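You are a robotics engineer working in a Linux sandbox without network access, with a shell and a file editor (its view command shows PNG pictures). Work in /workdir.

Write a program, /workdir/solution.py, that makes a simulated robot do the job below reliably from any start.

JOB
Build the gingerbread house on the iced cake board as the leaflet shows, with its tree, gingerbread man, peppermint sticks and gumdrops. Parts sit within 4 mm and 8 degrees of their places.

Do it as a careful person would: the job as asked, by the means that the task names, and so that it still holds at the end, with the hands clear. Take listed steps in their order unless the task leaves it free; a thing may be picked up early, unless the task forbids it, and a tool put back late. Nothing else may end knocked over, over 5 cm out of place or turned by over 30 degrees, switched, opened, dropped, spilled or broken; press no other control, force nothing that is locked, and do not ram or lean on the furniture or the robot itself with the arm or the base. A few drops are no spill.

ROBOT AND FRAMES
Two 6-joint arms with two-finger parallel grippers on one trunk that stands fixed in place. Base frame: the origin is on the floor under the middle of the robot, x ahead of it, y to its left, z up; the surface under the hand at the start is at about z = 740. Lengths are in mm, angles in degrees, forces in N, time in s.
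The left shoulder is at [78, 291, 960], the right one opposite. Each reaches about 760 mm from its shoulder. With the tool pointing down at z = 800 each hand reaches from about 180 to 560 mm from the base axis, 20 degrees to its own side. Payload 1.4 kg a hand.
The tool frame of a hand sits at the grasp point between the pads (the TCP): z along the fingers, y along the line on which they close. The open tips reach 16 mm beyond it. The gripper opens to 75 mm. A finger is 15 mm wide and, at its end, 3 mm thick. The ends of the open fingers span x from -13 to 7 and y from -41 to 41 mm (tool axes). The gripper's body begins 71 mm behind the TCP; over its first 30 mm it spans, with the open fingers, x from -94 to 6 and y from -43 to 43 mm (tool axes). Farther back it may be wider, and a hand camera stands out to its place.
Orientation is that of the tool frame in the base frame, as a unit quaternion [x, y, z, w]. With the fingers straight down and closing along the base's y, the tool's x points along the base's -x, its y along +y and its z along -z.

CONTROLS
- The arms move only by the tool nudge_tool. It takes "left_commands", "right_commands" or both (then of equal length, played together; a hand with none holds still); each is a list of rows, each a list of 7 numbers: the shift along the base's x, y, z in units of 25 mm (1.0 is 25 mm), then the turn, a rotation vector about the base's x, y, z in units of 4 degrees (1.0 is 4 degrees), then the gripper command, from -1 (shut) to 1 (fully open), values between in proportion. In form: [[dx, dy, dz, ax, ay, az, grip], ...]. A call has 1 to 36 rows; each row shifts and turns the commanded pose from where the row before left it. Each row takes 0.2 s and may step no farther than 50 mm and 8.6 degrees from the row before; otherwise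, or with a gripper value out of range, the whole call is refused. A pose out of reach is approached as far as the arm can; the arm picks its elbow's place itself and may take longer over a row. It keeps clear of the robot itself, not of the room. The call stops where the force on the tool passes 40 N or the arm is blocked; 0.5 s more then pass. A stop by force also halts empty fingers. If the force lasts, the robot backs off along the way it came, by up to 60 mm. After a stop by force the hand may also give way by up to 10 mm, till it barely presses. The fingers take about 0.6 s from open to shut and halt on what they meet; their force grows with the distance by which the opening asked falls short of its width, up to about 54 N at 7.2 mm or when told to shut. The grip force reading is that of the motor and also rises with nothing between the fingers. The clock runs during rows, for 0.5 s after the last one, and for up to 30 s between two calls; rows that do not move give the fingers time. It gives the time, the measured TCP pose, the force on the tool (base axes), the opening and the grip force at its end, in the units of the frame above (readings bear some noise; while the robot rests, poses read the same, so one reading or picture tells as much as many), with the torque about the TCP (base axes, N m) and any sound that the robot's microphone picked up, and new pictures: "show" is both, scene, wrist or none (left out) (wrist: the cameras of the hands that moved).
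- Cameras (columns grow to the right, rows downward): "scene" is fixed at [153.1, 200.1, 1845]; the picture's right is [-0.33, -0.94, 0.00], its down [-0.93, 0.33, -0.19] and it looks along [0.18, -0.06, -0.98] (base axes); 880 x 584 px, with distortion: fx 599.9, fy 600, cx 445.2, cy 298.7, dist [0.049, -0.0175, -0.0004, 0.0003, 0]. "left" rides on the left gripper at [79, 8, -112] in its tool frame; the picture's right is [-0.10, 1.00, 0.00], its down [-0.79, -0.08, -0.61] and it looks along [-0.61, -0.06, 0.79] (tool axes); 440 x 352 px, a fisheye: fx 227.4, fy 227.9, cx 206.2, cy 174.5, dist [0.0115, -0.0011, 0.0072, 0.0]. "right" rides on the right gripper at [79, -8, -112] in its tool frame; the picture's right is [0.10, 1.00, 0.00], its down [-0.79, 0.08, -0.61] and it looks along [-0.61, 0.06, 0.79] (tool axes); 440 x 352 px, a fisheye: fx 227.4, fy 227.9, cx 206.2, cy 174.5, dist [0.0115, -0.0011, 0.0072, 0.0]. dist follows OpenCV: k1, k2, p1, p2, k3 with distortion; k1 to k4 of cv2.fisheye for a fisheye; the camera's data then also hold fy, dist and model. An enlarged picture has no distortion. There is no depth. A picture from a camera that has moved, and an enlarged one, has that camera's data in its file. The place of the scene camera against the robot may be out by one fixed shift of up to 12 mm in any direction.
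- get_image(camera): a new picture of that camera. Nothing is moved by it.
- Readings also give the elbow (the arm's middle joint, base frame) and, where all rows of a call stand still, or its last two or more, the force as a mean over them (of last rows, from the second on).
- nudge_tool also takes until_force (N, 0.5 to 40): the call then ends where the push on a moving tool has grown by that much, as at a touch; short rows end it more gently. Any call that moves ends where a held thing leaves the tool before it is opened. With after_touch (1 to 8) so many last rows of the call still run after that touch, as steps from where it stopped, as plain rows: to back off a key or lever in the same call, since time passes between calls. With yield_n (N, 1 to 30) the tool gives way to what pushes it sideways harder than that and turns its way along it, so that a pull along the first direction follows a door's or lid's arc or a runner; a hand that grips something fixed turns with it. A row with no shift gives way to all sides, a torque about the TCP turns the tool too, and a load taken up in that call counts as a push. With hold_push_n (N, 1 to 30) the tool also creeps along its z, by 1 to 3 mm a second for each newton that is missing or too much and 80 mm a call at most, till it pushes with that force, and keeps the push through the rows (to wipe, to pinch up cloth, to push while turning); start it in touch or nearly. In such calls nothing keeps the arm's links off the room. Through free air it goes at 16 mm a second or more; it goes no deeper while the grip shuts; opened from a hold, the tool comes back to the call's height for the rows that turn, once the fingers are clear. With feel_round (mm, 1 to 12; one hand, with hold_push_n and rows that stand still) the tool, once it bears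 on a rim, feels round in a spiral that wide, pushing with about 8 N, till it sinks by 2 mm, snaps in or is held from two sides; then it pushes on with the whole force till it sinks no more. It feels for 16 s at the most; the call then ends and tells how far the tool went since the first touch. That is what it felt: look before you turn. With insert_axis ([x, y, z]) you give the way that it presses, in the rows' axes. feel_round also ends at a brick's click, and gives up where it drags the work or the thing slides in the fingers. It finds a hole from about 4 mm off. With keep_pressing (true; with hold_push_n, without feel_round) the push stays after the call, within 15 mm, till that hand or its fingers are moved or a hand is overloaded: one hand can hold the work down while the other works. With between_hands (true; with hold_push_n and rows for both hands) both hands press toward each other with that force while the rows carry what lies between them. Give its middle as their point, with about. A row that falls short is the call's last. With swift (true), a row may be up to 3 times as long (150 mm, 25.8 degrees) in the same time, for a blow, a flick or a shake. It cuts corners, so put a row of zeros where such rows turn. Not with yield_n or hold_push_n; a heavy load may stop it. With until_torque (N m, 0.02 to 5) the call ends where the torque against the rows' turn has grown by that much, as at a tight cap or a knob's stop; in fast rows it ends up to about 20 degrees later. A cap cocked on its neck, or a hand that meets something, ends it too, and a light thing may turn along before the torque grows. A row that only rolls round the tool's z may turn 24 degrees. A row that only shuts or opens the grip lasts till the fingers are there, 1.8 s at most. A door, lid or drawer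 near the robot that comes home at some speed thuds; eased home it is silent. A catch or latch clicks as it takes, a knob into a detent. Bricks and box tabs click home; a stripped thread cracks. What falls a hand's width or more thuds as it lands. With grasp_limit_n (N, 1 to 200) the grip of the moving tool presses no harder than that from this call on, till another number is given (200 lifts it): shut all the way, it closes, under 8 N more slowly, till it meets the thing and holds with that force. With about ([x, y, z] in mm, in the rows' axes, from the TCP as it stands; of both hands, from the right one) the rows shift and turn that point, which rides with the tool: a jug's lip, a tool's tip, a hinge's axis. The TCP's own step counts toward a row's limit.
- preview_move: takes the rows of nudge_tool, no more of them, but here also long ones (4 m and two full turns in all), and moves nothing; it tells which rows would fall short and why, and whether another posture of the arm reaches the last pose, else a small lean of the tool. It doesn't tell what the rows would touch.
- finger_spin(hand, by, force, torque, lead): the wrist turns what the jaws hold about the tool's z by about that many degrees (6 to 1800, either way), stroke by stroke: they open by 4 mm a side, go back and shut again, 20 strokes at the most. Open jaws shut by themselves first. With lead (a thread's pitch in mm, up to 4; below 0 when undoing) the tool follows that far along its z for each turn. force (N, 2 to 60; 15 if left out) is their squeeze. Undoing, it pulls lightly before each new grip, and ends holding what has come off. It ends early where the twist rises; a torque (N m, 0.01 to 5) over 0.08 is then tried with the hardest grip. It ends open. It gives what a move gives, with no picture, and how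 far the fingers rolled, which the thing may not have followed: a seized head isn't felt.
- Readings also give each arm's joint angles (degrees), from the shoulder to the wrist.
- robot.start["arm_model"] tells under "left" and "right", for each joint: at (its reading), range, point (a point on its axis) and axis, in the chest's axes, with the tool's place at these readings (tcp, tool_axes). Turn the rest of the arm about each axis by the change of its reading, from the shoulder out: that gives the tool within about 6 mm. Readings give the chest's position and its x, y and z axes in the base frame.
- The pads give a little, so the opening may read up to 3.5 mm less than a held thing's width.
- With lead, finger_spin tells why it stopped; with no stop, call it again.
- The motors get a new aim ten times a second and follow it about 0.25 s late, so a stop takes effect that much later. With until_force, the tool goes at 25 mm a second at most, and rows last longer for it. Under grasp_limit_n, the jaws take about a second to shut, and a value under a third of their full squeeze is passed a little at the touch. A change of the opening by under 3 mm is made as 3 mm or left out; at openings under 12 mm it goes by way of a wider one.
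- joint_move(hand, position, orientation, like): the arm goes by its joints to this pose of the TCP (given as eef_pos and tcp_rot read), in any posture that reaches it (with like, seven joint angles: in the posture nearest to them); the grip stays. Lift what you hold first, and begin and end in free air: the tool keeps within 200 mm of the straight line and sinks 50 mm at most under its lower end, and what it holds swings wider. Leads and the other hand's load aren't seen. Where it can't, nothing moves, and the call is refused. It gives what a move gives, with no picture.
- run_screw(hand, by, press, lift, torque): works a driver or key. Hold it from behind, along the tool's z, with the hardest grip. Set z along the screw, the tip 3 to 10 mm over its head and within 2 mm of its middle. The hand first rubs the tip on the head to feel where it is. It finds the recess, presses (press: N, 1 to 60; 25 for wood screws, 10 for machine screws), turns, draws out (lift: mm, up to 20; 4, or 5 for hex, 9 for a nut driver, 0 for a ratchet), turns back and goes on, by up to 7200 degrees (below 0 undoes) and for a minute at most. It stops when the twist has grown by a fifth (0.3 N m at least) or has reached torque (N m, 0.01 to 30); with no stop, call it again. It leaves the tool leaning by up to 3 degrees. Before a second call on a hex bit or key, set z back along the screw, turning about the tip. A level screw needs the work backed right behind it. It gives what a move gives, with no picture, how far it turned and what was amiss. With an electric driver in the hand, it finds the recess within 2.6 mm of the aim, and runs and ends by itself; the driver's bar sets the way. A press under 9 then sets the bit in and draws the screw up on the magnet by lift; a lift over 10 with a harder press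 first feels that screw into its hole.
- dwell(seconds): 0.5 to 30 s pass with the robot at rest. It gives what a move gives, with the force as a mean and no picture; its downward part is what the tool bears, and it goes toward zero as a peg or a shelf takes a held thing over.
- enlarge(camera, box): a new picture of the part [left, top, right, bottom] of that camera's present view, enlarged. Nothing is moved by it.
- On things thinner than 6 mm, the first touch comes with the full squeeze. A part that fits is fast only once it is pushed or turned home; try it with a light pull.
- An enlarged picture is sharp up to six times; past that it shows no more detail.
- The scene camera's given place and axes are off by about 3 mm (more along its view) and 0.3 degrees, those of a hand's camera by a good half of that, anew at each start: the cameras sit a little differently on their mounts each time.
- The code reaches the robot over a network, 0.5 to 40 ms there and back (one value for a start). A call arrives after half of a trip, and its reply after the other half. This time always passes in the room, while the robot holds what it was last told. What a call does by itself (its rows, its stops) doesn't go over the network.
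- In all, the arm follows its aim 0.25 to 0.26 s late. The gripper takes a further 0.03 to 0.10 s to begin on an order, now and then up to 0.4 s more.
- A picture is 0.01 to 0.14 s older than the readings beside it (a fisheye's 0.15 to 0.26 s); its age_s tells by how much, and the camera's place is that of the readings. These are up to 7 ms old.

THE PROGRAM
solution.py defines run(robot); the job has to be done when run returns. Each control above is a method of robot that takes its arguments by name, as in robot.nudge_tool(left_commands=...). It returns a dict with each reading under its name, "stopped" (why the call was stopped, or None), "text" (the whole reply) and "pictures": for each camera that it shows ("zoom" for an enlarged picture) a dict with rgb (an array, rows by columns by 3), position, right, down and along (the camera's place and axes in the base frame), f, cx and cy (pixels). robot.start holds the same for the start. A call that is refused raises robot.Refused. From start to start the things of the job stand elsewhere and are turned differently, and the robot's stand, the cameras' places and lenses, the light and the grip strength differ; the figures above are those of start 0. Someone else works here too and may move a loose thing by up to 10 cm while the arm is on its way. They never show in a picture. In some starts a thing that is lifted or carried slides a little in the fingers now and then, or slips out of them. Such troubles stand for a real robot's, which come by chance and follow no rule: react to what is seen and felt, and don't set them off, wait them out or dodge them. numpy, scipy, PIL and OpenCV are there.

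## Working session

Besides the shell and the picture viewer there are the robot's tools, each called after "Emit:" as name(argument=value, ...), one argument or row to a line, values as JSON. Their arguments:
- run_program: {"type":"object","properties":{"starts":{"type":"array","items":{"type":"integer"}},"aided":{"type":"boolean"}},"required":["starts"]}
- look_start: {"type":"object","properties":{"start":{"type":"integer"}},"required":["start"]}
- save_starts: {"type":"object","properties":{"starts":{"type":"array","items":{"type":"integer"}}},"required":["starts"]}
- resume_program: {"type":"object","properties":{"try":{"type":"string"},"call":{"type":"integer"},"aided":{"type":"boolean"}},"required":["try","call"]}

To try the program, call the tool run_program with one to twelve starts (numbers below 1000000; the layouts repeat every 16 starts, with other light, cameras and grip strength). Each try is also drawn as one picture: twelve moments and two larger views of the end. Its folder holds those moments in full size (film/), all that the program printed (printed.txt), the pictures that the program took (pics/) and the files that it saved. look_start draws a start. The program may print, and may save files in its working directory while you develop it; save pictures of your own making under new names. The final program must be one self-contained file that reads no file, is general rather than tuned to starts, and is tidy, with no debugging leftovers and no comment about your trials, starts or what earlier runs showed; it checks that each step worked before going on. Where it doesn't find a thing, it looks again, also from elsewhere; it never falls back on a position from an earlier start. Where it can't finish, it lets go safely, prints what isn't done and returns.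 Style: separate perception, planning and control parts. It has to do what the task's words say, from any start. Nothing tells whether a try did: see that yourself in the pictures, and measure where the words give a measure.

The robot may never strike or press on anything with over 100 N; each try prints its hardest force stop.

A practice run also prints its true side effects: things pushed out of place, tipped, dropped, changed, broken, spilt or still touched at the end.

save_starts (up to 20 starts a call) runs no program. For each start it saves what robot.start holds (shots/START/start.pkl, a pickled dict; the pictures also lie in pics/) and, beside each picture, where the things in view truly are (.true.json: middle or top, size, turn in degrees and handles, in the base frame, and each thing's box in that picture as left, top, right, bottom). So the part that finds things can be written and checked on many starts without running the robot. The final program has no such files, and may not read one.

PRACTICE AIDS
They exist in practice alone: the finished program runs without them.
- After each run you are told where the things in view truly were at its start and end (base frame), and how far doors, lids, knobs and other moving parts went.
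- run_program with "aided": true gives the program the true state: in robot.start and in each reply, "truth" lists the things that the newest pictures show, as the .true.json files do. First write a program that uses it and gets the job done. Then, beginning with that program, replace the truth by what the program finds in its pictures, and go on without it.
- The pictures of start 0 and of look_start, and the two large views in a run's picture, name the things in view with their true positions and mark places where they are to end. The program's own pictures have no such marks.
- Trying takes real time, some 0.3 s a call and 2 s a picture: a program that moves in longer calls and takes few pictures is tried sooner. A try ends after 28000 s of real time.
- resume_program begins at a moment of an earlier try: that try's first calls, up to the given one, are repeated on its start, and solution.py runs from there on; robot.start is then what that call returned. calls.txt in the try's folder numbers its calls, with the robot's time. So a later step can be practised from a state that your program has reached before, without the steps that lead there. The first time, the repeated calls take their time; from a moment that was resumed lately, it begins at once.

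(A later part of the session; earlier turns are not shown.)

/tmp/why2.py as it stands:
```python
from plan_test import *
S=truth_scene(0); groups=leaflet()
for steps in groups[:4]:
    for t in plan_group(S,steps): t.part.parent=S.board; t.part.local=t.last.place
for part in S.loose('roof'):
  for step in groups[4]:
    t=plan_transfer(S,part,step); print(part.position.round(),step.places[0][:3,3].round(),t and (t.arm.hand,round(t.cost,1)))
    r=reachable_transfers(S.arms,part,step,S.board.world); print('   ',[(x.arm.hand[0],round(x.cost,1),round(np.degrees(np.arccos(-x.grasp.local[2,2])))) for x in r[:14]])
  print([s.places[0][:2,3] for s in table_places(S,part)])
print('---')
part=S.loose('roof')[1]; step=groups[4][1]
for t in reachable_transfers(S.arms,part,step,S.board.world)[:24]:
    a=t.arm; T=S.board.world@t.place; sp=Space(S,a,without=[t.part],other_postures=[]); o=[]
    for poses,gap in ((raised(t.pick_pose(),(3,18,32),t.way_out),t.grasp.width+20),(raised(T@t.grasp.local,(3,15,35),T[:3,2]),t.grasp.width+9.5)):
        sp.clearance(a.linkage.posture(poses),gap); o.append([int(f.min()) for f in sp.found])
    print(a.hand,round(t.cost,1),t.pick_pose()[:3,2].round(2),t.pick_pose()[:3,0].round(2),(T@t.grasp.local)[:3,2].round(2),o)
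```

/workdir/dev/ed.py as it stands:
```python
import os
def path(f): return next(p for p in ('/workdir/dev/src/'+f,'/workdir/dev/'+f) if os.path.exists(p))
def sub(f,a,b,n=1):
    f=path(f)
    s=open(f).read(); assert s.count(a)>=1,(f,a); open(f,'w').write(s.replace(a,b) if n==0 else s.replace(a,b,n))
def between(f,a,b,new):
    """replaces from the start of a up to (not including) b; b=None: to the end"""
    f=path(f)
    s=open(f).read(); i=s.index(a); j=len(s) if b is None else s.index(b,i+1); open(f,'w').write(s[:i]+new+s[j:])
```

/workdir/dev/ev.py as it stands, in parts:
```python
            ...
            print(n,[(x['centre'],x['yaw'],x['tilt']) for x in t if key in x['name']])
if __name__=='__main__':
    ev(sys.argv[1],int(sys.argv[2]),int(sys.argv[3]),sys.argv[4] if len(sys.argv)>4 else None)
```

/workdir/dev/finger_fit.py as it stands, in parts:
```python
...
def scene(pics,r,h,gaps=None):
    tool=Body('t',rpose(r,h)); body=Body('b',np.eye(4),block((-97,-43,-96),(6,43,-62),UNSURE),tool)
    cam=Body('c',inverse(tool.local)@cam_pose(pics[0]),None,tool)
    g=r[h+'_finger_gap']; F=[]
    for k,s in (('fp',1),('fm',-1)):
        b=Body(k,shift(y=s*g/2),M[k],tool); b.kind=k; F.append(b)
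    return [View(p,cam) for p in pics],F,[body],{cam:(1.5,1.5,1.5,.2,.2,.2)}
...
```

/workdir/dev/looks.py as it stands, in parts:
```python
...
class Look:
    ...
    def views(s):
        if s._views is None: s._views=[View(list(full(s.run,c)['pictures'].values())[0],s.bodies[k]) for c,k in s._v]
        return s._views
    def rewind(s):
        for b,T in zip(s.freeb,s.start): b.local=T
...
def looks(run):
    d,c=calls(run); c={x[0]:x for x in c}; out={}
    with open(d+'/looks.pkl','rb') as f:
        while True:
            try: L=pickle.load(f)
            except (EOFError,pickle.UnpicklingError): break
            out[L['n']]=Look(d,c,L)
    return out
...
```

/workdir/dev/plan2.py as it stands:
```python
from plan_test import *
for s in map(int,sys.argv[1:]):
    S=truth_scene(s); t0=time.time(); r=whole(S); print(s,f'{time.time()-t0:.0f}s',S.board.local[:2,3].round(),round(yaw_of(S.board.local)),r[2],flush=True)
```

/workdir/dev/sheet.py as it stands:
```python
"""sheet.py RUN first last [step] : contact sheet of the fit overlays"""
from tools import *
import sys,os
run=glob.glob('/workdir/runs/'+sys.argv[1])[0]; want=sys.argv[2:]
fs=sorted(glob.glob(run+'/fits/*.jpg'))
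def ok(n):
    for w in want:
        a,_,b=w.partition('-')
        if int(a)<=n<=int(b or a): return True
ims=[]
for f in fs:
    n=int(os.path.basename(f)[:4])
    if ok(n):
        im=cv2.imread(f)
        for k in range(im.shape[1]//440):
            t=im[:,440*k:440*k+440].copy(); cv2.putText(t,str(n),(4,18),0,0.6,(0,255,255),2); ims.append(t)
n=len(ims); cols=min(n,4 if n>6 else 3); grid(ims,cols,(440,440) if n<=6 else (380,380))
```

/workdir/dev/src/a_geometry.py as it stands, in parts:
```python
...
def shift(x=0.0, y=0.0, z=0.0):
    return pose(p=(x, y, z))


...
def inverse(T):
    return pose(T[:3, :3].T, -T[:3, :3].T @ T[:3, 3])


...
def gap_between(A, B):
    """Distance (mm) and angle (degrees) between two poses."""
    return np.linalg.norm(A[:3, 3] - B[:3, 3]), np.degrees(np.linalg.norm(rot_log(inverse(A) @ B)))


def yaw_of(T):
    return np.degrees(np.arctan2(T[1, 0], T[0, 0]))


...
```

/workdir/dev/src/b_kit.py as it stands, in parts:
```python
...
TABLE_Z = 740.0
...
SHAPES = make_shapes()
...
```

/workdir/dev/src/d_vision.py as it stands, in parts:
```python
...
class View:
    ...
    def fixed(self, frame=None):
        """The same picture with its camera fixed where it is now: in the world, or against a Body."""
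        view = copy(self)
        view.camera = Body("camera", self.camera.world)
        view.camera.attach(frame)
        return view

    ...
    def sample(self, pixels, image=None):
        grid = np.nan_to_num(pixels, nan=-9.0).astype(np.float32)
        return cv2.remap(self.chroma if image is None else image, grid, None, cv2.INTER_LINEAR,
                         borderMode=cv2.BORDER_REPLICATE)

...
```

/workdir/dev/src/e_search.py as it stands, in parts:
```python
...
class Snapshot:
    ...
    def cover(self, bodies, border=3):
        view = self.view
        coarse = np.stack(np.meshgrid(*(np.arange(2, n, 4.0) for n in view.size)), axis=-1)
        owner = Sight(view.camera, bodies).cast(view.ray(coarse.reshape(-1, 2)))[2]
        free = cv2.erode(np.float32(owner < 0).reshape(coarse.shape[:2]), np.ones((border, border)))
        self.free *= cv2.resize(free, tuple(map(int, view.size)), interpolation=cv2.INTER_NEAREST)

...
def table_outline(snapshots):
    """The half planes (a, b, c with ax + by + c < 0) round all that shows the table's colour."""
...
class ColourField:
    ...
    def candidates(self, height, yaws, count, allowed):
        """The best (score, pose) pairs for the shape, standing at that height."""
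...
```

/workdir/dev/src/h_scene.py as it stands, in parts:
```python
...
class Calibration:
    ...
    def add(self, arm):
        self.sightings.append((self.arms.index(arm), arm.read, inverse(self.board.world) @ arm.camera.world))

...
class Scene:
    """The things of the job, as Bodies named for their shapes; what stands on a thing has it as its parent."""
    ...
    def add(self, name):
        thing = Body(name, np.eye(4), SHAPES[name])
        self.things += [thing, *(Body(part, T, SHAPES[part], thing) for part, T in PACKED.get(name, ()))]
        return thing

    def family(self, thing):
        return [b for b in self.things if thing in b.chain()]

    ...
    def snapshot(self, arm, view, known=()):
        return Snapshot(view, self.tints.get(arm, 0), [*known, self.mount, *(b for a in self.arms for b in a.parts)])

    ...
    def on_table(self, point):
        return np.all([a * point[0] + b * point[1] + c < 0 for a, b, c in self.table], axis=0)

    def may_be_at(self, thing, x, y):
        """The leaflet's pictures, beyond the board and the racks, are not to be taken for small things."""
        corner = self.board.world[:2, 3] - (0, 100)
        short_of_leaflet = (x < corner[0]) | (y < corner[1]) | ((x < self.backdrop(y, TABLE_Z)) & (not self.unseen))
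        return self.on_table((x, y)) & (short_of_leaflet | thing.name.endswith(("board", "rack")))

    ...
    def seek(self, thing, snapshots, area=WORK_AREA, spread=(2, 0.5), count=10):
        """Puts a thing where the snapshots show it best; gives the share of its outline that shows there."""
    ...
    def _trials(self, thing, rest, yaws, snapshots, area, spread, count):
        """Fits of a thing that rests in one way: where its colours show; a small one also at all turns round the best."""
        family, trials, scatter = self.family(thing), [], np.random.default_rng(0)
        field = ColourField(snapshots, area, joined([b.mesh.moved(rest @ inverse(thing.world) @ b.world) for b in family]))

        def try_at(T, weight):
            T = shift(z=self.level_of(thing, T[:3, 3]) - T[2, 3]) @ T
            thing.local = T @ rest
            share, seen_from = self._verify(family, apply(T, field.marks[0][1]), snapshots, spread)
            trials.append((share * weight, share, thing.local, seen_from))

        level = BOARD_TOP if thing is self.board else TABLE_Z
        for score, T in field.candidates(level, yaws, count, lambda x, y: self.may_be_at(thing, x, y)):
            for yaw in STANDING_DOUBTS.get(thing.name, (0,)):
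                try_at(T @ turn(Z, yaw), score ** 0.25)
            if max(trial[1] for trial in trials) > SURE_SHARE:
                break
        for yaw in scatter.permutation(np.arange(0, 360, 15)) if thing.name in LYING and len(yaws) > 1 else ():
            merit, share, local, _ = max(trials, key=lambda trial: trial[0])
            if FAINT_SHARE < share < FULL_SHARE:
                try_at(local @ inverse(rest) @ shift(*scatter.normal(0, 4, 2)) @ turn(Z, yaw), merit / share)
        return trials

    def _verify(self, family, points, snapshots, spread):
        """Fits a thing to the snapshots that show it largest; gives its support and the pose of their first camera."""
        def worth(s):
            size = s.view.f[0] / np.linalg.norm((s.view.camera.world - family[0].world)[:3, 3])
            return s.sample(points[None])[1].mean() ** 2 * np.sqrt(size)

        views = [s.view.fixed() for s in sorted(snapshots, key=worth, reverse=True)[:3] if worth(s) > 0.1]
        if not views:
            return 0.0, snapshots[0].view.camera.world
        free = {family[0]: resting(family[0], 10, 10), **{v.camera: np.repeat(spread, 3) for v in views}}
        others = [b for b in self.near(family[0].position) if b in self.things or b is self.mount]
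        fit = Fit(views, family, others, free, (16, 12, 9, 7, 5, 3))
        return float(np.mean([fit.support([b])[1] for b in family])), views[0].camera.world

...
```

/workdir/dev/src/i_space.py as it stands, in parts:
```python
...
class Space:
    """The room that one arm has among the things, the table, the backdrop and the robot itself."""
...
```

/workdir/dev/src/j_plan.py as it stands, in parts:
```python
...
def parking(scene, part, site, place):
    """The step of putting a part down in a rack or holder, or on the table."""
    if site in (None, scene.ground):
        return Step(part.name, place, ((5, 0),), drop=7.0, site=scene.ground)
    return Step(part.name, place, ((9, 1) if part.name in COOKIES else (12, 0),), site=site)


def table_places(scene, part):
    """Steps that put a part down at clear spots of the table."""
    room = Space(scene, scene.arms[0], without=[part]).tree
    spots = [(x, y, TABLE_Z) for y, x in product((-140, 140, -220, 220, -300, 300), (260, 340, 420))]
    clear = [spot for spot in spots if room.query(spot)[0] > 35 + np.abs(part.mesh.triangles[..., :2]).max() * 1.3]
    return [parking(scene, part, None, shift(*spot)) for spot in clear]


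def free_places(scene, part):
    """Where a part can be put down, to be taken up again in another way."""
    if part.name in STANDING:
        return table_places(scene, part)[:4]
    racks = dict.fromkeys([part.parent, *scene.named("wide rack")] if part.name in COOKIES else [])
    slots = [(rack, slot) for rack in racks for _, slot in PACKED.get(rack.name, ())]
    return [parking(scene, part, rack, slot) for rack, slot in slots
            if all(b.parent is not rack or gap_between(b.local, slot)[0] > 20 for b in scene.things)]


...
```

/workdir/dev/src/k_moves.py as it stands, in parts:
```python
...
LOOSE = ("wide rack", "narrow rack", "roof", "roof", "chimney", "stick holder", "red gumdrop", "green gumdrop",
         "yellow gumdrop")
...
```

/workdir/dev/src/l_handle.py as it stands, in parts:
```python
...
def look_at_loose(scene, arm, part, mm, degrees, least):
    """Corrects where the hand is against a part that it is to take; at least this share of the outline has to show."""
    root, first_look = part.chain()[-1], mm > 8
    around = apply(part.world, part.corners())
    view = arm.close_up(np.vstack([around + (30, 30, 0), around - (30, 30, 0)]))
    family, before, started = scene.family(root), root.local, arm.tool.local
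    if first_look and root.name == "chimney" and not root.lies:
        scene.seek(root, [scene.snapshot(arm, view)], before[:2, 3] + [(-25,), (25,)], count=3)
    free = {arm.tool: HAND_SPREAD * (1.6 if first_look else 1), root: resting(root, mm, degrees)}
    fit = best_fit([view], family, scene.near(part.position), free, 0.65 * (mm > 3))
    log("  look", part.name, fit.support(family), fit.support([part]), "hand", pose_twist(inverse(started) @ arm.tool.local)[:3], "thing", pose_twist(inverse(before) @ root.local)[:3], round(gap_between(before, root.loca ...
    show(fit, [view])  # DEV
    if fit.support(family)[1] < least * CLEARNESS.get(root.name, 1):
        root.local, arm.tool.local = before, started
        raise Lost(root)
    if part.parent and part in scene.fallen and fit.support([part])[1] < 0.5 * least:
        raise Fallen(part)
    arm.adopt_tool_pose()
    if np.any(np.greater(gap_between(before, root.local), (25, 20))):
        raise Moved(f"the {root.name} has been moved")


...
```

```bash
cd /workdir/dev; cat > /tmp/e3.py <<'EOF'
import sys; sys.path.insert(0,'/workdir/dev')
from ed import *
between('j_plan.py','def table_places','def free_places','''def table_places(scene, part):
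    """Steps that put a part down at clear spots of the table, those nearest to the robot's middle first."""
    others, spots = Space(scene, scene.arms[0], without=[part]).tree, []
    radius = max(np.linalg.norm(SHAPES[part.name].triangles[..., :2], axis=-1).max() + 15, 50)
    for spot in sorted(product(range(250, 451, 20), range(-420, 421, 20)), key=np.linalg.norm):
        apart = all(np.linalg.norm(np.subtract(spot, other)) > 90 for other in spots)
        if apart and scene.on_table(spot) and others.query((*spot, TABLE_Z))[0] > radius:
            spots.append(spot)
    return [parking(scene, part, None, shift(*spot, TABLE_Z)) for spot in spots[:8]]


''')
EOF
./py /tmp/e3.py; ./py /tmp/why2.py | sed '/---/,$d' | grep -v "^   "; (./py plan2.py 0 11 > /tmp/p1.txt 2>&1 & ./py plan2.py 15 10 > /tmp/p2.txt 2>&1; wait); cat /tmp/p1.txt /tmp/p2.txt; grep -h RELAY /workdir/runs/0[23]*/log.txt | cut -c1-100 | head
```

```text
[ 351. -426.  740.] [ 5. 22. 81.] ('right', np.float64(0.3))
[ 351. -426.  740.] [-62.  22.  81.] ('right', np.float64(10.9))
[array([250., 280.]), array([250., 380.]), array([ 370., -380.])]
[ 395. -206.  740.] [ 5. 22. 81.] ('right', np.float64(0.3))
[ 395. -206.  740.] [-62.  22.  81.] ('left', np.float64(8.4))
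[array([250., 280.]), array([250., 380.])]
0 23s [421.  13.] 173 wal:l1.3/25 wal:l0.2/5 doo:l3.9/30 win:l1.2/25 doo:l0.5/15 roo:r0.3/0 roo:l8.4/55 low:l0.3/5 chi:r2.5/50 man:l0.7/20 upp:l1.6/0/l3 yel:r2.2/0 gre:r2.2/0 red:r2.4/0 sti:r1.0/25 sti:r2.4/40
11 34s [431.  10.] 92 wal:l0.6/15 wal:l0.2/5 doo:l4.1/30 win:l0.3/10 doo:l0.9/25 roo:l2.1/40 roo:r0.5/10 low:l0.2/5 chi:r0.3/10 man:l5.1/35 upp:l1.1/0 yel:l6.0/50 gre:r4.9/30 red:r5.6/45R sti:r2.5/25 sti:r1.2/25
15 34s [464. -17.] -94 wal:l0.8/25 wal:l0.3/15 doo:l2.7/0 win:l4.5/35/l6 doo:l0.8/20 roo:r0.3/5 roo:r5.6/0R low:l4.4/40E chi:r1.1/30 man:l0.7/20 upp:l4.1/40 yel:r2.0/0 gre:r1.8/0 red:r3.9/5 sti:r1.0/30 sti:r1.5/40
10 18s [420. 118.] 89 wal:l0.2/5 wal:l0.4/0 doo:l4.0/30 win:l0.1/0 doo:l0.2/5 roo:l1.3/25 roo:r0.4/0 low:l0.2/5 chi:r2.2/45 man:l0.8/20 upp:l0.9/0 yel:l6.0/50 gre:l1.9/0 red:l2.0/0 sti:r2.5/45 sti:l1.9/45
[850 1158s] PLAN upper tree half left 5.60 0 20.00 [0.0 0.5 -0.9 -0.0 -3.5 67.6] RELAY
```

```bash
cd /workdir/dev; cat plan4.py; (./py plan4.py 0 4 7 > /tmp/p1.txt 2>&1 & ./py plan4.py 15 10 11 > /tmp/p2.txt 2>&1; wait); cat /tmp/p1.txt /tmp/p2.txt | cut -c1-260
```

```text
from plan_test import *
import j_plan
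j_plan.log=lambda *a: print('   ',*[round(v,1) if isinstance(v,float) else v for v in a],flush=True)
for s in map(int,sys.argv[1:]):
    S=truth_scene(s); t0=time.time(); print(s); t=plan_board_shift(S,leaflet()); print(s,f'{time.time()-t0:.0f}s',t and (t.arm.hand,t.place[:2,3].round(),round(yaw_of(t.place))),flush=True)
0
    rehearsed 14.4
      shifted -42.0 0.0 0 0.4 0.0
0 38s ('left', array([42.,  5.]), 0)
4
    rehearsed 5.9
      shifted -42.0 0.0 0 0.4 15.9
      shifted -42.0 0.0 12 0.4 15.9
      shifted -42.0 0.0 -12 0.4 5.9
      shifted -42.0 0.0 24 0.4 6.0
      shifted -42.0 0.0 -24 0.4 5.9
      shifted -38.1 17.7 0 0.4 6.0
      shifted -38.1 17.7 12 0.4 6.0
      shifted -38.1 17.7 -12 0.4 5.9
      shifted -38.1 -17.7 0 0.4 5.9
      shifted -38.1 -17.7 12 0.4 5.9
      shifted -38.1 -17.7 -12 0.4 5.9
      shifted -38.1 -17.7 24 0.4 6.0
      shifted -38.1 -17.7 -24 0.4 5.9
      shifted -21.0 36.4 0 0.4 6.0
      shifted -21.0 36.4 12 0.4 6.0
      shifted -21.0 -36.4 12 0.4 5.9
4 445s None
7
    rehearsed 1.1
7 18s None
15
    rehearsed 1.0
15 34s None
10
    rehearsed 2.1
      shifted -42.0 0.0 0 0.3 2.2
      shifted -42.0 0.0 12 0.3 2.2
      shifted -42.0 0.0 -12 0.3 2.1
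      shifted -42.0 0.0 24 0.3 1.6
      shifted -38.1 17.7 0 0.3 2.2
      shifted -38.1 17.7 12 0.3 2.2
      shifted -38.1 -17.7 0 0.3 2.2
      shifted -38.1 -17.7 12 0.3 2.1
      shifted -38.1 -17.7 -12 0.3 2.1
      shifted -38.1 -17.7 24 0.3 1.4
      shifted -21.0 -36.4 0 0.3 2.1
      shifted -21.0 -36.4 12 0.3 2.1
      shifted -21.0 -36.4 -12 0.4 2.0
      shifted -21.0 -36.4 24 0.3 40.0
10 92s None
11
    rehearsed 3.3
      shifted -42.0 0.0 0 0.5 0.9
      shifted -42.0 0.0 12 0.5 1.0
      shifted -42.0 0.0 -12 0.5 0.5
      shifted -42.0 0.0 24 0.5 1.0
      shifted -38.1 17.7 0 0.5 1.6
      shifted -38.1 -17.7 0 0.5 2.4
      shifted -38.1 -17.7 12 0.5 1.0
      shifted -38.1 -17.7 -12 0.5 0.5
      shifted -38.1 -17.7 24 0.5 1.0
      shifted -38.1 -17.7 -24 0.5 0.4
11 200s ('left', array([-16.,  39.]), -24)
```

```bash
cd /workdir/dev; cat > /tmp/seekt.py <<'EOF'
from looks import *
import h_scene,time,glob,re
def scene_of(L):
    S=Scene.__new__(Scene); k=[b.name for b in L.bodies].index('mount')
    S.things=L.bodies[:k]; S.mount=L.bodies[k]; S.board=L.bodies[0]; S.unseen=[]; S.fallen=set(); S.table=[(0,0,-1)]; S.far_edge=np.array([[0.0],[660.0],[20.0]])
    class A: pass
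    S.arms=[]
    for i in range(2):
        a=A(); a.parts=L.bodies[k+1+6*i:k+6+6*i]; a.camera=L.bodies[k+6+6*i]; S.arms.append(a)
    S.tints=dict(zip(S.arms,L.tints)); return S
if __name__=='__main__':
  for run in sys.argv[1:]:
    Ls=looks(run)
    for n,L in Ls.items():
        root=L.freeb[-1]
        if root.name=='chimney' and len(L.freeb)==2 and L.free[root][0]>8:
            S=scene_of(L); L.rewind(); v=L.views[0]; arm=[a for a in S.arms if a.camera is v.camera][0]
            t=L.truth; t=t['things'] if isinstance(t,dict) else t; t=[x for x in t if 'chimney' in x['name']][0]
            t0=time.time(); y0=yaw_of(root.local); sh=S.seek(root,[S.snapshot(arm,v)],root.local[:2,3]+[(-25,),(25,)],count=3)
            print(run,n,'share',round(sh,2),'was',round(y0),'now',root.local[:2,3].round(),round(yaw_of(root.local)),'true',t['centre'],t['yaw'],t['tilt'],f'{time.time()-t0:.1f}s',flush=True)
EOF
grep -n "def calls" -A8 replay.py | head -20; grep -n "^def log\|log=" dbg.py truth.py looks.py replay.py src/a_geometry.py | head; (./py /tmp/seekt.py 038_start49 038_start52 038_start53 038_start54 038_start55 > /tmp/p1.txt 2>&1 & ./py /tmp/seekt.py 038_start51 038_start58 038_start59 038_start60 038_start63 > /tmp/p2.txt 2>&1; wait); cat /tmp/p1.txt /tmp/p2.txt | cut -c1-200
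```

```text
3:def calls(run):
4-    d=glob.glob(f'/workdir/runs/{run}')[0]; out=[]
5-    with open(d+'/calls.pkl','rb') as f:
6-        while True:
7-            try: out.append(pickle.load(f))
8-            except (EOFError,pickle.UnpicklingError): break
9-    files=sorted((f for f in os.listdir(d+'/pics') if f.endswith('.png') and not f.startswith('000_')),key=lambda f:int(f.split('_')[0])); i=0
10-    for n,name,args,r in out:
11-        for k,p in (r.get('pictures') or {}).items():
Traceback (most recent call last):
  File "/tmp/seekt.py", line 19, in <module>
    t0=time.time(); y0=yaw_of(root.local); sh=S.seek(root,[S.snapshot(arm,v)],root.local[:2,3]+[(-25,),(25,)],count=3)
                                              ~~~~~~^^^^^^^^^^^^^^^^^^^^^^^^^^^^^^^^^^^^^^^^^^^^^^^^^^^^^^^^^^^^^^^^^^
  File "/workdir/dev/src/h_scene.py", line 117, in seek
    log("seek", thing.name, [(round(t[1], 2), *np.round(t[2][:2, 3]).astype(int).tolist(), round(yaw_of(t[2])), int(t[2][2, :3].__abs__().argmax())) for t in sorted(trials, key=lambda t: -t[0])[:6]], 
    ^^^
NameError: name 'log' is not defined
Traceback (most recent call last):
  File "/tmp/seekt.py", line 19, in <module>
    t0=time.time(); y0=yaw_of(root.local); sh=S.seek(root,[S.snapshot(arm,v)],root.local[:2,3]+[(-25,),(25,)],count=3)
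                                              ~~~~~~^^^^^^^^^^^^^^^^^^^^^^^^^^^^^^^^^^^^^^^^^^^^^^^^^^^^^^^^^^^^^^^^^^
  File "/workdir/dev/src/h_scene.py", line 117, in seek
    log("seek", thing.name, [(round(t[1], 2), *np.round(t[2][:2, 3]).astype(int).tolist(), round(yaw_of(t[2])), int(t[2][2, :3].__abs__().argmax())) for t in sorted(trials, key=lambda t: -t[0])[:6]], 
    ^^^
NameError: name 'log' is not defined
```

```bash
cd /workdir/dev; sed -i 's/^def scene_of(L):/import builtins; builtins.log=lambda *a: None\ndef scene_of(L):/' /tmp/seekt.py; (./py /tmp/seekt.py 038_start49 038_start52 038_start53 038_start54 038_start55 > /tmp/p1.txt 2>&1 & ./py /tmp/seekt.py 038_start51 038_start58 038_start59 038_start60 038_start63 > /tmp/p2.txt 2>&1; wait); cat /tmp/p1.txt /tmp/p2.txt | cut -c1-200
```

```text
038_start49 798 share 0.88 was -99 now [ 522. -379.] -34 true [509.0, -389.0, 763.0] -37.0 0 0.6s
038_start49 828 share 0.36 was -177 now [285. 150.] -87 true [509.0, -389.0, 763.0] -37.0 0 0.8s
038_start49 856 share 0.97 was -104 now [ 522. -379.] -35 true [509.0, -389.0, 763.0] -37.0 0 0.3s
038_start49 868 share 0.17 was -37 now [ 523. -373.] 1 true [509.0, -389.0, 763.0] -37.0 0 0.1s
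038_start53 1021 share 0.95 was 34 now [ 462. -360.] 34 true [466.0, -346.0, 763.0] 35.0 0 0.0s
038_start54 736 share 0.6 was 58 now [ 526. -419.] -27 true [555.0, -414.0, 763.0] -123.0 0 0.5s
038_start55 858 share 0.93 was -7 now [ 579. -432.] -7 true [591.0, -425.0, 763.0] -7.0 0 0.0s
038_start51 721 share 0.95 was -87 now [ 372. -371.] 2 true [367.0, -375.0, 763.0] 1.0 0 0.0s
038_start51 727 share 0.93 was 3 now [ 372. -370.] 3 true [367.0, -375.0, 763.0] 1.0 0 0.0s
038_start51 751 share 0.6 was 11 now [ 476. -258.] 10 true [479.0, -264.0, 757.0] 9.0 87 0.8s
038_start51 762 share 0.53 was 11 now [ 476. -259.] 10 true [479.0, -264.0, 757.0] 9.0 87 0.8s
038_start51 773 share 0.57 was 10 now [ 476. -259.] 9 true [479.0, -264.0, 757.0] 9.0 87 0.8s
038_start51 791 share 0.53 was 11 now [ 476. -258.] 10 true [479.0, -264.0, 757.0] 9.0 87 0.8s
038_start58 765 share 0.8 was 82 now [ 496. -324.] 81 true [493.0, -321.0, 763.0] 81.0 0 0.5s
038_start59 789 share 0.68 was 46 now [ 376. -392.] 44 true [391.0, -372.0, 763.0] 47.0 0 0.6s
038_start60 975 share 0.98 was 88 now [ 568. -413.] 88 true [570.0, -416.0, 763.0] 87.0 0 0.1s
038_start63 777 share 0.95 was -68 now [ 407. -286.] -68 true [409.0, -281.0, 763.0] -67.0 0 0.4s
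```

```bash
cd /workdir/dev; grep -n "seek chimney\|look chimney" /workdir/runs/038_start5[49]/log.txt | cut -c1-220; cat > /tmp/s2.py <<'EOF'
import sys; sys.path.insert(0,'/tmp')
from seekt import *
builtins.log=lambda *a: print('  ',*a)
for run,n in (('038_start54',736),('038_start59',789),('038_start58',765)):
    L=looks(run)[n]; root=L.freeb[-1]
    for spread in ((2,.5),(4,1),(8,1)):
        S=scene_of(L); L.rewind(); v=L.views[0]; arm=[a for a in S.arms if a.camera is v.camera][0]
        print(run,spread,S.seek(root,[S.snapshot(arm,v)],root.local[:2,3]+[(-25,),(25,)],spread,count=3))
EOF
./py /tmp/s2.py | cut -c1-220; ./py sheet.py 038_start54 736 737 738 >/dev/null; cp /tmp/v.png /tmp/v1.png
```

```text
/workdir/runs/038_start54/log.txt:31:[78 149s] seek chimney ((0.39,545,-422,-1),(0.40,544,-422,90),(0.70,543,-426,68),(0.60,547,-425,164),(0.51,541,-428,36),(0.28,543,-427,119),(0.30,544,-427,120),(0.53,542,-428,-144),(0
/workdir/runs/038_start54/log.txt:605:[736 988s] seek chimney ((0.91,543,-424,58),(0.46,536,-421,152))
/workdir/runs/038_start54/log.txt:606:[736 988s]   look chimney (50,0.93) (50,0.93) hand [-0.0 -0.0 -0.1] thing [0.9 0.0] -10.00
/workdir/runs/038_start54/log.txt:607:[738 991s]   look chimney (60,0.95) (60,0.95) hand [-2.6 -0.4 -1.7] thing [1.9 1.4] 0.70
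/workdir/runs/038_start54/log.txt:608:[740 994s]   look chimney (71,0.92) (71,0.92) hand [0.3 -0.4 -1.3] thing [0.3 -0.8] 0.20
/workdir/runs/038_start54/log.txt:614:[745 997s]   look chimney (76,0.92) (76,0.92) hand [0.5 -0.5 -1.6] thing [0.1 -0.2] 0.00
/workdir/runs/038_start59/log.txt:31:[78 146s] seek chimney ((0.74,375,-392,41),(0.28,379,-392,120),(0.74,376,-392,50),(0.54,379,-395,142),(0.24,375,-387,1),(0.22,376,-388,88),(0.48,373,-394,134),(0.80,375,-392,-135))
/workdir/runs/038_start59/log.txt:649:[789 999s] seek chimney ((0.24,379,-395,15),(0.18,378,-395,107),(0.65,376,-392,46),(0.41,375,-393,149),(0.46,376,-397,135),(0.26,380,-398,-135))
/workdir/runs/038_start59/log.txt:650:[789 999s]   look chimney (32,0.91) (32,0.91) hand [0.2 0.0 0.7] thing [1.8 -0.0] 0.50
/workdir/runs/038_start59/log.txt:651:[791 1002s]   look chimney (34,0.81) (34,0.81) hand [-0.2 -0.1 -0.1] thing [-0.9 0.4] -0.10
/workdir/runs/038_start59/log.txt:652:[793 1004s]   look chimney (58,0.97) (58,0.97) hand [0.4 -0.4 -1.1] thing [0.3 0.2] -0.10
/workdir/runs/038_start59/log.txt:658:[798 1007s]   look chimney (66,0.99) (66,0.99) hand [-0.0 -0.0 -2.5] thing [0.0 0.0] 0.10
   seek chimney [(0.6, 526, -419, 153, 2), (0.53, 527, -419, -32, 2), (0.47, 534, -422, 145, 2), (0.46, 535, -421, 152, 2), (0.45, 534, -422, 146, 2), (0.43, 535, -423, -37, 2)] 27
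038_start54 (2, 0.5) 0.6
   seek chimney [(0.91, 544, -425, 57, 2), (0.89, 543, -425, 57, 2), (0.89, 541, -424, 57, 2), (0.53, 533, -422, -35, 2), (0.51, 534, -421, 146, 2), (0.41, 536, -422, 149, 2)] 16
038_start54 (4, 1) 0.9074074074074074
   seek chimney [(0.66, 528, -422, -31, 2), (0.55, 533, -421, 148, 2), (0.54, 533, -421, 147, 2), (0.54, 534, -421, 146, 2), (0.53, 531, -420, 147, 2), (0.49, 532, -422, -34, 2)] 27
038_start54 (8, 1) 0.6578947368421053
   seek chimney [(0.68, 376, -392, -136, 2), (0.68, 376, -392, -136, 2), (0.68, 376, -392, -135, 2), (0.68, 376, -392, -134, 2), (0.67, 376, -392, 45, 2), (0.65, 376, -392, 46, 2)] 27
038_start59 (2, 0.5) 0.6764705882352942
   seek chimney [(1.0, 378, -390, 45, 2)] 1
038_start59 (4, 1) 1.0
   seek chimney [(0.94, 376, -391, 45, 2)] 1
038_start59 (8, 1) 0.9411764705882353
   seek chimney [(0.8, 496, -324, -99, 2), (0.78, 496, -324, -98, 2), (0.78, 495, -324, -96, 2), (0.78, 496, -324, -98, 2), (0.78, 496, -324, -98, 2), (0.78, 496, -324, 83, 2)] 25
038_start58 (2, 0.5) 0.8043478260869565
   seek chimney [(0.89, 496, -322, 83, 2), (0.87, 497, -323, 82, 2), (0.87, 495, -322, -97, 2), (0.78, 497, -325, 82, 2), (0.78, 496, -324, -98, 2), (0.78, 497, -325, 82, 2)] 25
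038_start58 (4, 1) 0.8913043478260869
   seek chimney [(0.98, 496, -320, -95, 2), (0.85, 497, -324, -98, 2), (0.83, 498, -325, 82, 2), (0.46, 492, -326, -8, 2), (0.23, 501, -328, -122, 2), (0.17, 498, -326, 144, 2)] 7
038_start58 (8, 1) 0.9777777777777777
```

View /tmp/v1.png

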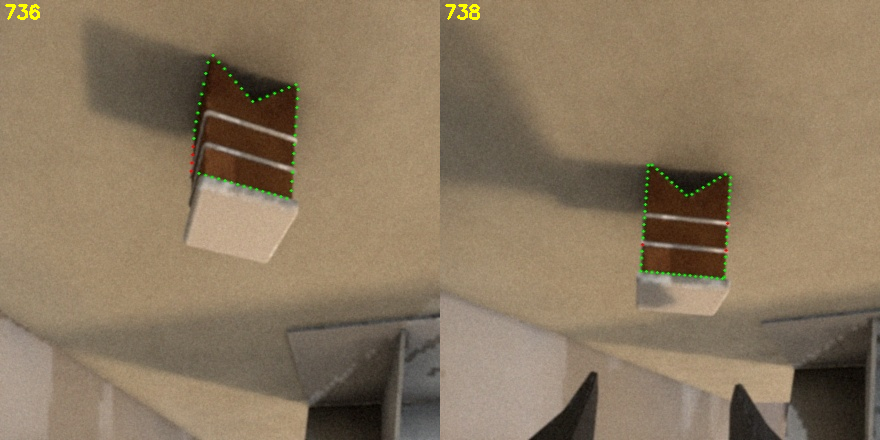

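```bash
cd /workdir/dev; cat > /tmp/s3.py <<'EOF'
import sys; sys.path.insert(0,'/tmp')
from seekt import *
import inspect as I, textwrap
src_v=textwrap.dedent(I.getsource(Scene._verify)); src_t=textwrap.dedent(I.getsource(Scene._trials))
def variant(reaches,anchor):
    g=h_scene.__dict__; exec(src_v.replace('(16, 12, 9, 7, 5, 3)',str(reaches)),g); Scene._verify=g['_verify']
    s=src_t
    if anchor: s=s.replace('for score, T in field.candidates(level, yaws, count, lambda x, y: self.may_be_at(thing, x, y)):','C=field.candidates(level, yaws, count, lambda x, y: self.may_be_at(thing, x, y))\n    for score, T in C:').replace('try_at(local @ inverse(rest) @','try_at(min((c[1] for c in C),key=lambda T: gap_between(T,local)[0]) @')
    exec(s,g); Scene._trials=g['_trials']
cases=[]
for run,ns in (('49',(798,856)),('53',(1021,)),('54',(736,738)),('55',(858,)),('51',(721,727)),('58',(765,)),('59',(789,791)),('60',(975,)),('63',(777,))):
    Ls=looks('038_start'+run); cases+=[(run,Ls[n]) for n in ns]
V=[((16,12,9,7,5,3),0,(4,1)),((16,12,9,7,5,3),1,(4,1)),((30,22,16,12,9,7,5,3),0,(4,1)),((30,22,16,12,9,7,5,3),1,(4,1)),((30,22,16,12,9,7,5,3),1,(2,.5)),((30,22,16,12,9,7,5,3),1,(6,1))]
for reaches,anchor,spread in V[int(sys.argv[1])::2]:
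    variant(reaches,anchor); out=[]; t0=time.time(); rng=np.random.default_rng(1)
    for run,L in cases:
        root=L.freeb[-1]; t=L.truth; t=t['things'] if isinstance(t,dict) else t; t=[x for x in t if 'chimney' in x['name']][0]
        for k in range(5):
            S=scene_of(L); L.rewind(); v=L.views[0]; arm=[a for a in S.arms if a.camera is v.camera][0]
            sh=S.seek(root,[S.snapshot(arm,v)],root.local[:2,3]+rng.uniform(-6,6,2)+[(-25,),(25,)],spread,count=3)
            out.append((abs((yaw_of(root.local)-t['yaw']+90)%180-90)<10,sh,run))
    print(reaches,anchor,spread,'right',np.mean([o[0] for o in out]).round(2),'min share right',round(min(o[1] for o in out if o[0]),2),'wrong',[(o[2],round(o[1],2)) for o in out if not o[0]],f'{time.time()-t0:.0f}s',flush=True)
EOF
(./py /tmp/s3.py 0 > /tmp/p1.txt 2>&1 & ./py /tmp/s3.py 1 > /tmp/p2.txt 2>&1; wait); cat /tmp/p1.txt /tmp/p2.txt | cut -c1-300
```

```text
(16, 12, 9, 7, 5, 3) 0 (4, 1) right 0.92 min share right 0.85 wrong [('49', 0.18), ('49', 0.15), ('49', 0.19), ('49', 0.21), ('63', 0.22)] 13s
(30, 22, 16, 12, 9, 7, 5, 3) 0 (4, 1) right 1.0 min share right 0.88 wrong [] 13s
(30, 22, 16, 12, 9, 7, 5, 3) 1 (2, 0.5) right 1.0 min share right 0.7 wrong [] 31s
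(16, 12, 9, 7, 5, 3) 1 (4, 1) right 0.92 min share right 0.85 wrong [('49', 0.18), ('49', 0.15), ('49', 0.19), ('49', 0.21), ('63', 0.22)] 11s
(30, 22, 16, 12, 9, 7, 5, 3) 1 (4, 1) right 1.0 min share right 0.88 wrong [] 13s
(30, 22, 16, 12, 9, 7, 5, 3) 1 (6, 1) right 1.0 min share right 0.88 wrong [] 9s
```

```bash
cd /workdir/dev; cat > /tmp/e4.py <<'EOF'
import sys; sys.path.insert(0,'/workdir/dev')
from ed import *
between('h_scene.py','''        def worth(s):''','''        if not views:''','''        def size(view):
            return view.f[0] / np.linalg.norm((view.camera.world - family[0].world)[:3, 3])

        def worth(s):
            return s.sample(points[None])[1].mean() ** 2 * np.sqrt(size(s.view))

        views = [s.view.fixed() for s in sorted(snapshots, key=worth, reverse=True)[:3] if worth(s) > 0.1]
''')
sub('h_scene.py','''free, (16, 12, 9, 7, 5, 3))''','''free, (30, 22) * int(size(views[0]) > 2.4) + (16, 12, 9, 7, 5, 3))''')
sub('l_handle.py','[(-25,), (25,)], count=3)','[(-25,), (25,)], (4, 1), 3)')
EOF
./py /tmp/e4.py; ./py /tmp/seekt.py 038_start49 038_start54 038_start59 038_start51| cut -c1-200; cat survey_test.py | head -40
```

```text
038_start49 798 share 0.88 was -99 now [ 522. -379.] -34 true [509.0, -389.0, 763.0] -37.0 0 1.0s
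038_start49 828 share 0.36 was -177 now [285. 150.] -87 true [509.0, -389.0, 763.0] -37.0 0 1.5s
038_start49 856 share 0.97 was -104 now [ 522. -379.] -35 true [509.0, -389.0, 763.0] -37.0 0 0.4s
038_start49 868 share 0.17 was -37 now [ 523. -373.] 1 true [509.0, -389.0, 763.0] -37.0 0 0.1s
038_start54 736 share 0.6 was 58 now [ 526. -419.] -27 true [555.0, -414.0, 763.0] -123.0 0 0.7s
038_start59 789 share 0.68 was 46 now [ 376. -392.] 44 true [391.0, -372.0, 763.0] 47.0 0 0.6s
038_start51 721 share 0.95 was -87 now [ 372. -371.] 2 true [367.0, -375.0, 763.0] 1.0 0 0.0s
038_start51 727 share 0.93 was 3 now [ 372. -370.] 3 true [367.0, -375.0, 763.0] 1.0 0 0.0s
038_start51 751 share 0.6 was 11 now [ 476. -258.] 10 true [479.0, -264.0, 757.0] 9.0 87 1.2s
038_start51 762 share 0.53 was 11 now [ 476. -259.] 10 true [479.0, -264.0, 757.0] 9.0 87 1.3s
038_start51 773 share 0.57 was 10 now [ 476. -259.] 9 true [479.0, -264.0, 757.0] 9.0 87 1.3s
038_start51 791 share 0.53 was 11 now [ 476. -258.] 10 true [479.0, -264.0, 757.0] 9.0 87 1.3s
"""offline test of the search for loose things, from the pictures of runs/012_*"""
import sys,time,pickle,builtins
from replay import *
import truth
builtins.log=lambda *a: LOG.append(a); builtins.show=lambda *a:None
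LOG=[]
import k_moves as m
from k_moves import *
np.set_printoptions(suppress=True,precision=1,linewidth=200)
def load(s):
    R=Replay(f'012_start{s}'); sc=Scene([Arm(R,h) for h in('left','right')])
    st=pickle.load(open(glob.glob(R.d+'/state_*.pkl')[0],'rb')); sc.board.local=st['things'][0][1]
    for a,x in zip(sc.arms,st['arms']): _,a.offsets,_,_,_,a.camera.local,sc.tints[a]=x
    shots={a:[] for a in sc.arms}
    for c in R.c[1:]:
        if c[1]=='nudge_tool':
            for a in sc.arms: a._note(c[3])
        else:
            a=sc.arms[c[2]['camera']=='right']
            if len(shots[a])<12: shots[a].append((a.read,View(list(full(R.d,c)['pictures'].values())[0],a.camera)))
    for a in sc.arms: a.set_bias(a.offsets)
    return sc,shots
def check(s,sc):
    W=truth.truth_world(truth.layout(s)); out=[]; C=sc.board.world@inverse(W['board'].world)
    for t in W.values():
        if not t.parent: t.local=C@t.local
    for b in sc.things:
        if b.parent: continue
        ts=[t for t in W.values() if t.kind==b.name]
        if not ts: out.append(f'{b.name[:4]}@{b.world[0,3]:.0f},{b.world[1,3]:.0f}'); continue
        t=min(ts,key=lambda t:gap_between(t.world,b.world)[0]); p=STANDING[b.name][0]
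        d=np.linalg.norm((t.world-b.world)[:2,3]); a=(yaw_of(b.world)-yaw_of(t.world)+p/2)%p-p/2
        out.append(f"{b.name[:4]}:{d:.0f}/{abs(a):.0f}({getattr(b,'share',0):.2f})"+('!!' if d>12 or abs(a)>8 else ''))
    return ' '.join(out)
if __name__=='__main__':
    for s in [int(a) for a in sys.argv[1:]] or [16,17,18,19,20,21,22,23,26,27,29,31]:
        sc,shots=load(s); t=time.time(); LOG.clear()
        snaps=[x for a in sc.arms for x in snapshots_of(sc,a,shots[a])]
        find_loose(sc,snaps)
        print(s,check(s,sc),f'{time.time()-t:.0f}s',flush=True)
```

```bash
cd /workdir/dev; sed -i 's/\[(-25,),(25,)\],count=3/[(-25,),(25,)],(4,1),count=3/' /tmp/seekt.py; ./py /tmp/seekt.py 038_start54 038_start59 038_start58| cut -c1-200; cat > /tmp/e5.py <<'EOF'
import sys; sys.path.insert(0,'/workdir/dev')
from ed import *
sub('survey_test.py','''        find_loose(sc,snaps)
''','''        sc.table=table_outline(snaps); found=sc.board
        for name in LOOSE:
            for x in snaps: x.cover(sc.family(found))
            found=sc.add(name); found.share=sc.seek(found,snaps)
''')
EOF
./py /tmp/e5.py; (./py survey_test.py 16 17 18 19 20 21 > /tmp/p1.txt 2>&1 & ./py survey_test.py 22 23 26 27 29 31 > /tmp/p2.txt 2>&1; wait); cat /tmp/p1.txt /tmp/p2.txt | cut -c1-260
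```

```text
038_start54 736 share 0.91 was 58 now [ 544. -425.] 57 true [555.0, -414.0, 763.0] -123.0 0 0.3s
038_start59 789 share 1.0 was 46 now [ 378. -390.] 45 true [391.0, -372.0, 763.0] 47.0 0 0.1s
038_start58 765 share 0.89 was 82 now [ 496. -322.] 83 true [493.0, -321.0, 763.0] 81.0 0 0.5s
Traceback (most recent call last):
  File "/workdir/dev/survey_test.py", line 39, in <module>
    sc.table=table_outline(snaps); found=sc.board
             ~~~~~~~~~~~~~^^^^^^^
  File "/workdir/dev/src/e_search.py", line 48, in table_outline
    votes = sum(seen * np.where(np.linalg.norm(colour[..., :2], axis=-1) < 0.08, 1, -0.7)
  File "/workdir/dev/src/e_search.py", line 49, in <genexpr>
    for colour, seen in (s.sample(points) for s in snapshots))
                        ^^^^^^^^^^^^^^^^^^^^^^^^^^^^^^^^^^^^^
  File "/workdir/dev/src/e_search.py", line 49, in <genexpr>
    for colour, seen in (s.sample(points) for s in snapshots))
                         ~~~~~~~~^^^^^^^^
  File "/workdir/dev/src/e_search.py", line 31, in sample
    return self.view.sample(pixels) - self.tint, self.view.holds(pixels) * self.view.sample(pixels, self.free)
           ~~~~~~~~~~~~~~~~~~~~~~~~~^~~~~~~~~~~
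ValueError: operands could not be broadcast together with shapes (207,99,3) (2,) 
Traceback (most recent call last):
  File "/workdir/dev/survey_test.py", line 39, in <module>
    sc.table=table_outline(snaps); found=sc.board
             ~~~~~~~~~~~~~^^^^^^^
  File "/workdir/dev/src/e_search.py", line 48, in table_outline
    votes = sum(seen * np.where(np.linalg.norm(colour[..., :2], axis=-1) < 0.08, 1, -0.7)
  File "/workdir/dev/src/e_search.py", line 49, in <genexpr>
    for colour, seen in (s.sample(points) for s in snapshots))
                        ^^^^^^^^^^^^^^^^^^^^^^^^^^^^^^^^^^^^^
  File "/workdir/dev/src/e_search.py", line 49, in <genexpr>
    for colour, seen in (s.sample(points) for s in snapshots))
                         ~~~~~~~~^^^^^^^^
  File "/workdir/dev/src/e_search.py", line 31, in sample
    return self.view.sample(pixels) - self.tint, self.view.holds(pixels) * self.view.sample(pixels, self.free)
           ~~~~~~~~~~~~~~~~~~~~~~~~~^~~~~~~~~~~
ValueError: operands could not be broadcast together with shapes (207,99,3) (2,) 
```

```bash
cd /workdir/dev; sed -i 's/^        snaps=\[x for a in sc.arms/        sc.tints={a:np.float32(np.r_[t[:2],0]) for a,t in sc.tints.items()}\n&/' survey_test.py; (./py survey_test.py 16 17 18 19 20 21 > /tmp/p1.txt 2>&1 & ./py survey_test.py 22 23 26 27 29 31 > /tmp/p2.txt 2>&1; wait); cat /tmp/p1.txt /tmp/p2.txt | cut -c1-260
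```

```text
16 boar:0/0(0.00) wide:4/0(0.92) narr:6/0(0.91) roof:7/0(0.97) roof:6/0(0.95) chim:7/2(0.90) stic:9/1(0.98) red :5/0(1.00) gree:6/0(1.00) yell@544,-291 14s
17 boar:0/0(0.00) wide:4/0(0.91) narr:5/1(0.92) roof:8/1(0.98) roof:8/0(0.96) chim:8/10(0.96)!! stic:9/1(0.96) red :9/0(1.00) gree:8/0(1.00) yell@274,-343 14s
18 boar:0/0(0.00) wide:4/0(0.95) narr:4/0(0.93) roof:7/0(0.96) roof:5/0(0.93) chim:9/6(0.92) stic:6/1(0.94) red :8/0(1.00) gree:9/0(0.93) yell@519,-170 15s
19 boar:0/0(0.00) wide:6/0(0.93) narr:10/0(0.89) roof:4/1(0.97) roof:5/0(0.86) chim:4/1(0.90) stic:5/0(0.92) red :5/0(1.00) gree:4/0(1.00) yell@447,-383 13s
20 boar:0/0(0.00) wide:109/180(0.57)!! narr:233/178(0.40)!! roof:7/0(0.98) roof:7/0(0.97) chim:6/0(0.80) stic:7/1(0.93) red :5/0(1.00) gree:7/0(1.00) yell@186,-123 18s
21 boar:0/0(0.00) wide:4/0(0.96) narr:5/0(0.91) roof:11/0(0.97) roof:8/0(0.97) chim:8/3(0.86) stic:2/0(0.83) red :12/0(1.00)!! gree:11/0(1.00) yell@208,632 16s
22 boar:0/0(0.00) wide:4/0(0.93) narr:6/0(0.81) roof:9/1(0.92) roof:8/1(0.69) chim:1032/56(0.00)!! stic:5/0(0.92) red :3/0(1.00) gree:508/0(0.06)!! yell@536,632 15s
23 boar:0/0(0.00) wide:3/0(0.90) narr:5/0(0.89) roof:5/0(0.98) roof:3/0(0.87) chim:6/6(0.97) stic:1/1(0.96) red :5/0(1.00) gree:7/0(1.00) yell@520,-374 14s
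26 boar:0/0(0.00) wide:5/0(0.94) narr:5/0(0.92) roof:11/0(0.96) roof:7/0(0.94) chim:5/9(0.85)!! stic:7/0(0.91) red :4/0(1.00) gree:5/0(1.00) yell@272,-9 15s
27 boar:0/0(0.00) wide:3/0(0.95) narr:3/1(0.93) roof:5/0(0.97) roof:7/0(0.86) chim:8/2(0.90) stic:4/0(0.97) red :6/0(1.00) gree:9/0(1.00) yell@360,-481 14s
29 boar:0/0(0.00) wide:5/0(0.93) narr:7/0(0.89) roof:9/0(0.97) roof:7/1(0.92) chim:14/9(0.90)!! stic:7/0(0.94) red :10/0(1.00) gree:7/0(0.68) yell@558,-361 15s
31 boar:0/0(0.00) wide:1/1(0.93) narr:2/1(0.92) roof:10/1(0.90) roof:5/0(0.84) chim:5/5(0.81) stic:7/1(0.90) red :5/0(1.00) gree:1/0(1.00) yell@359,-366 15s
```

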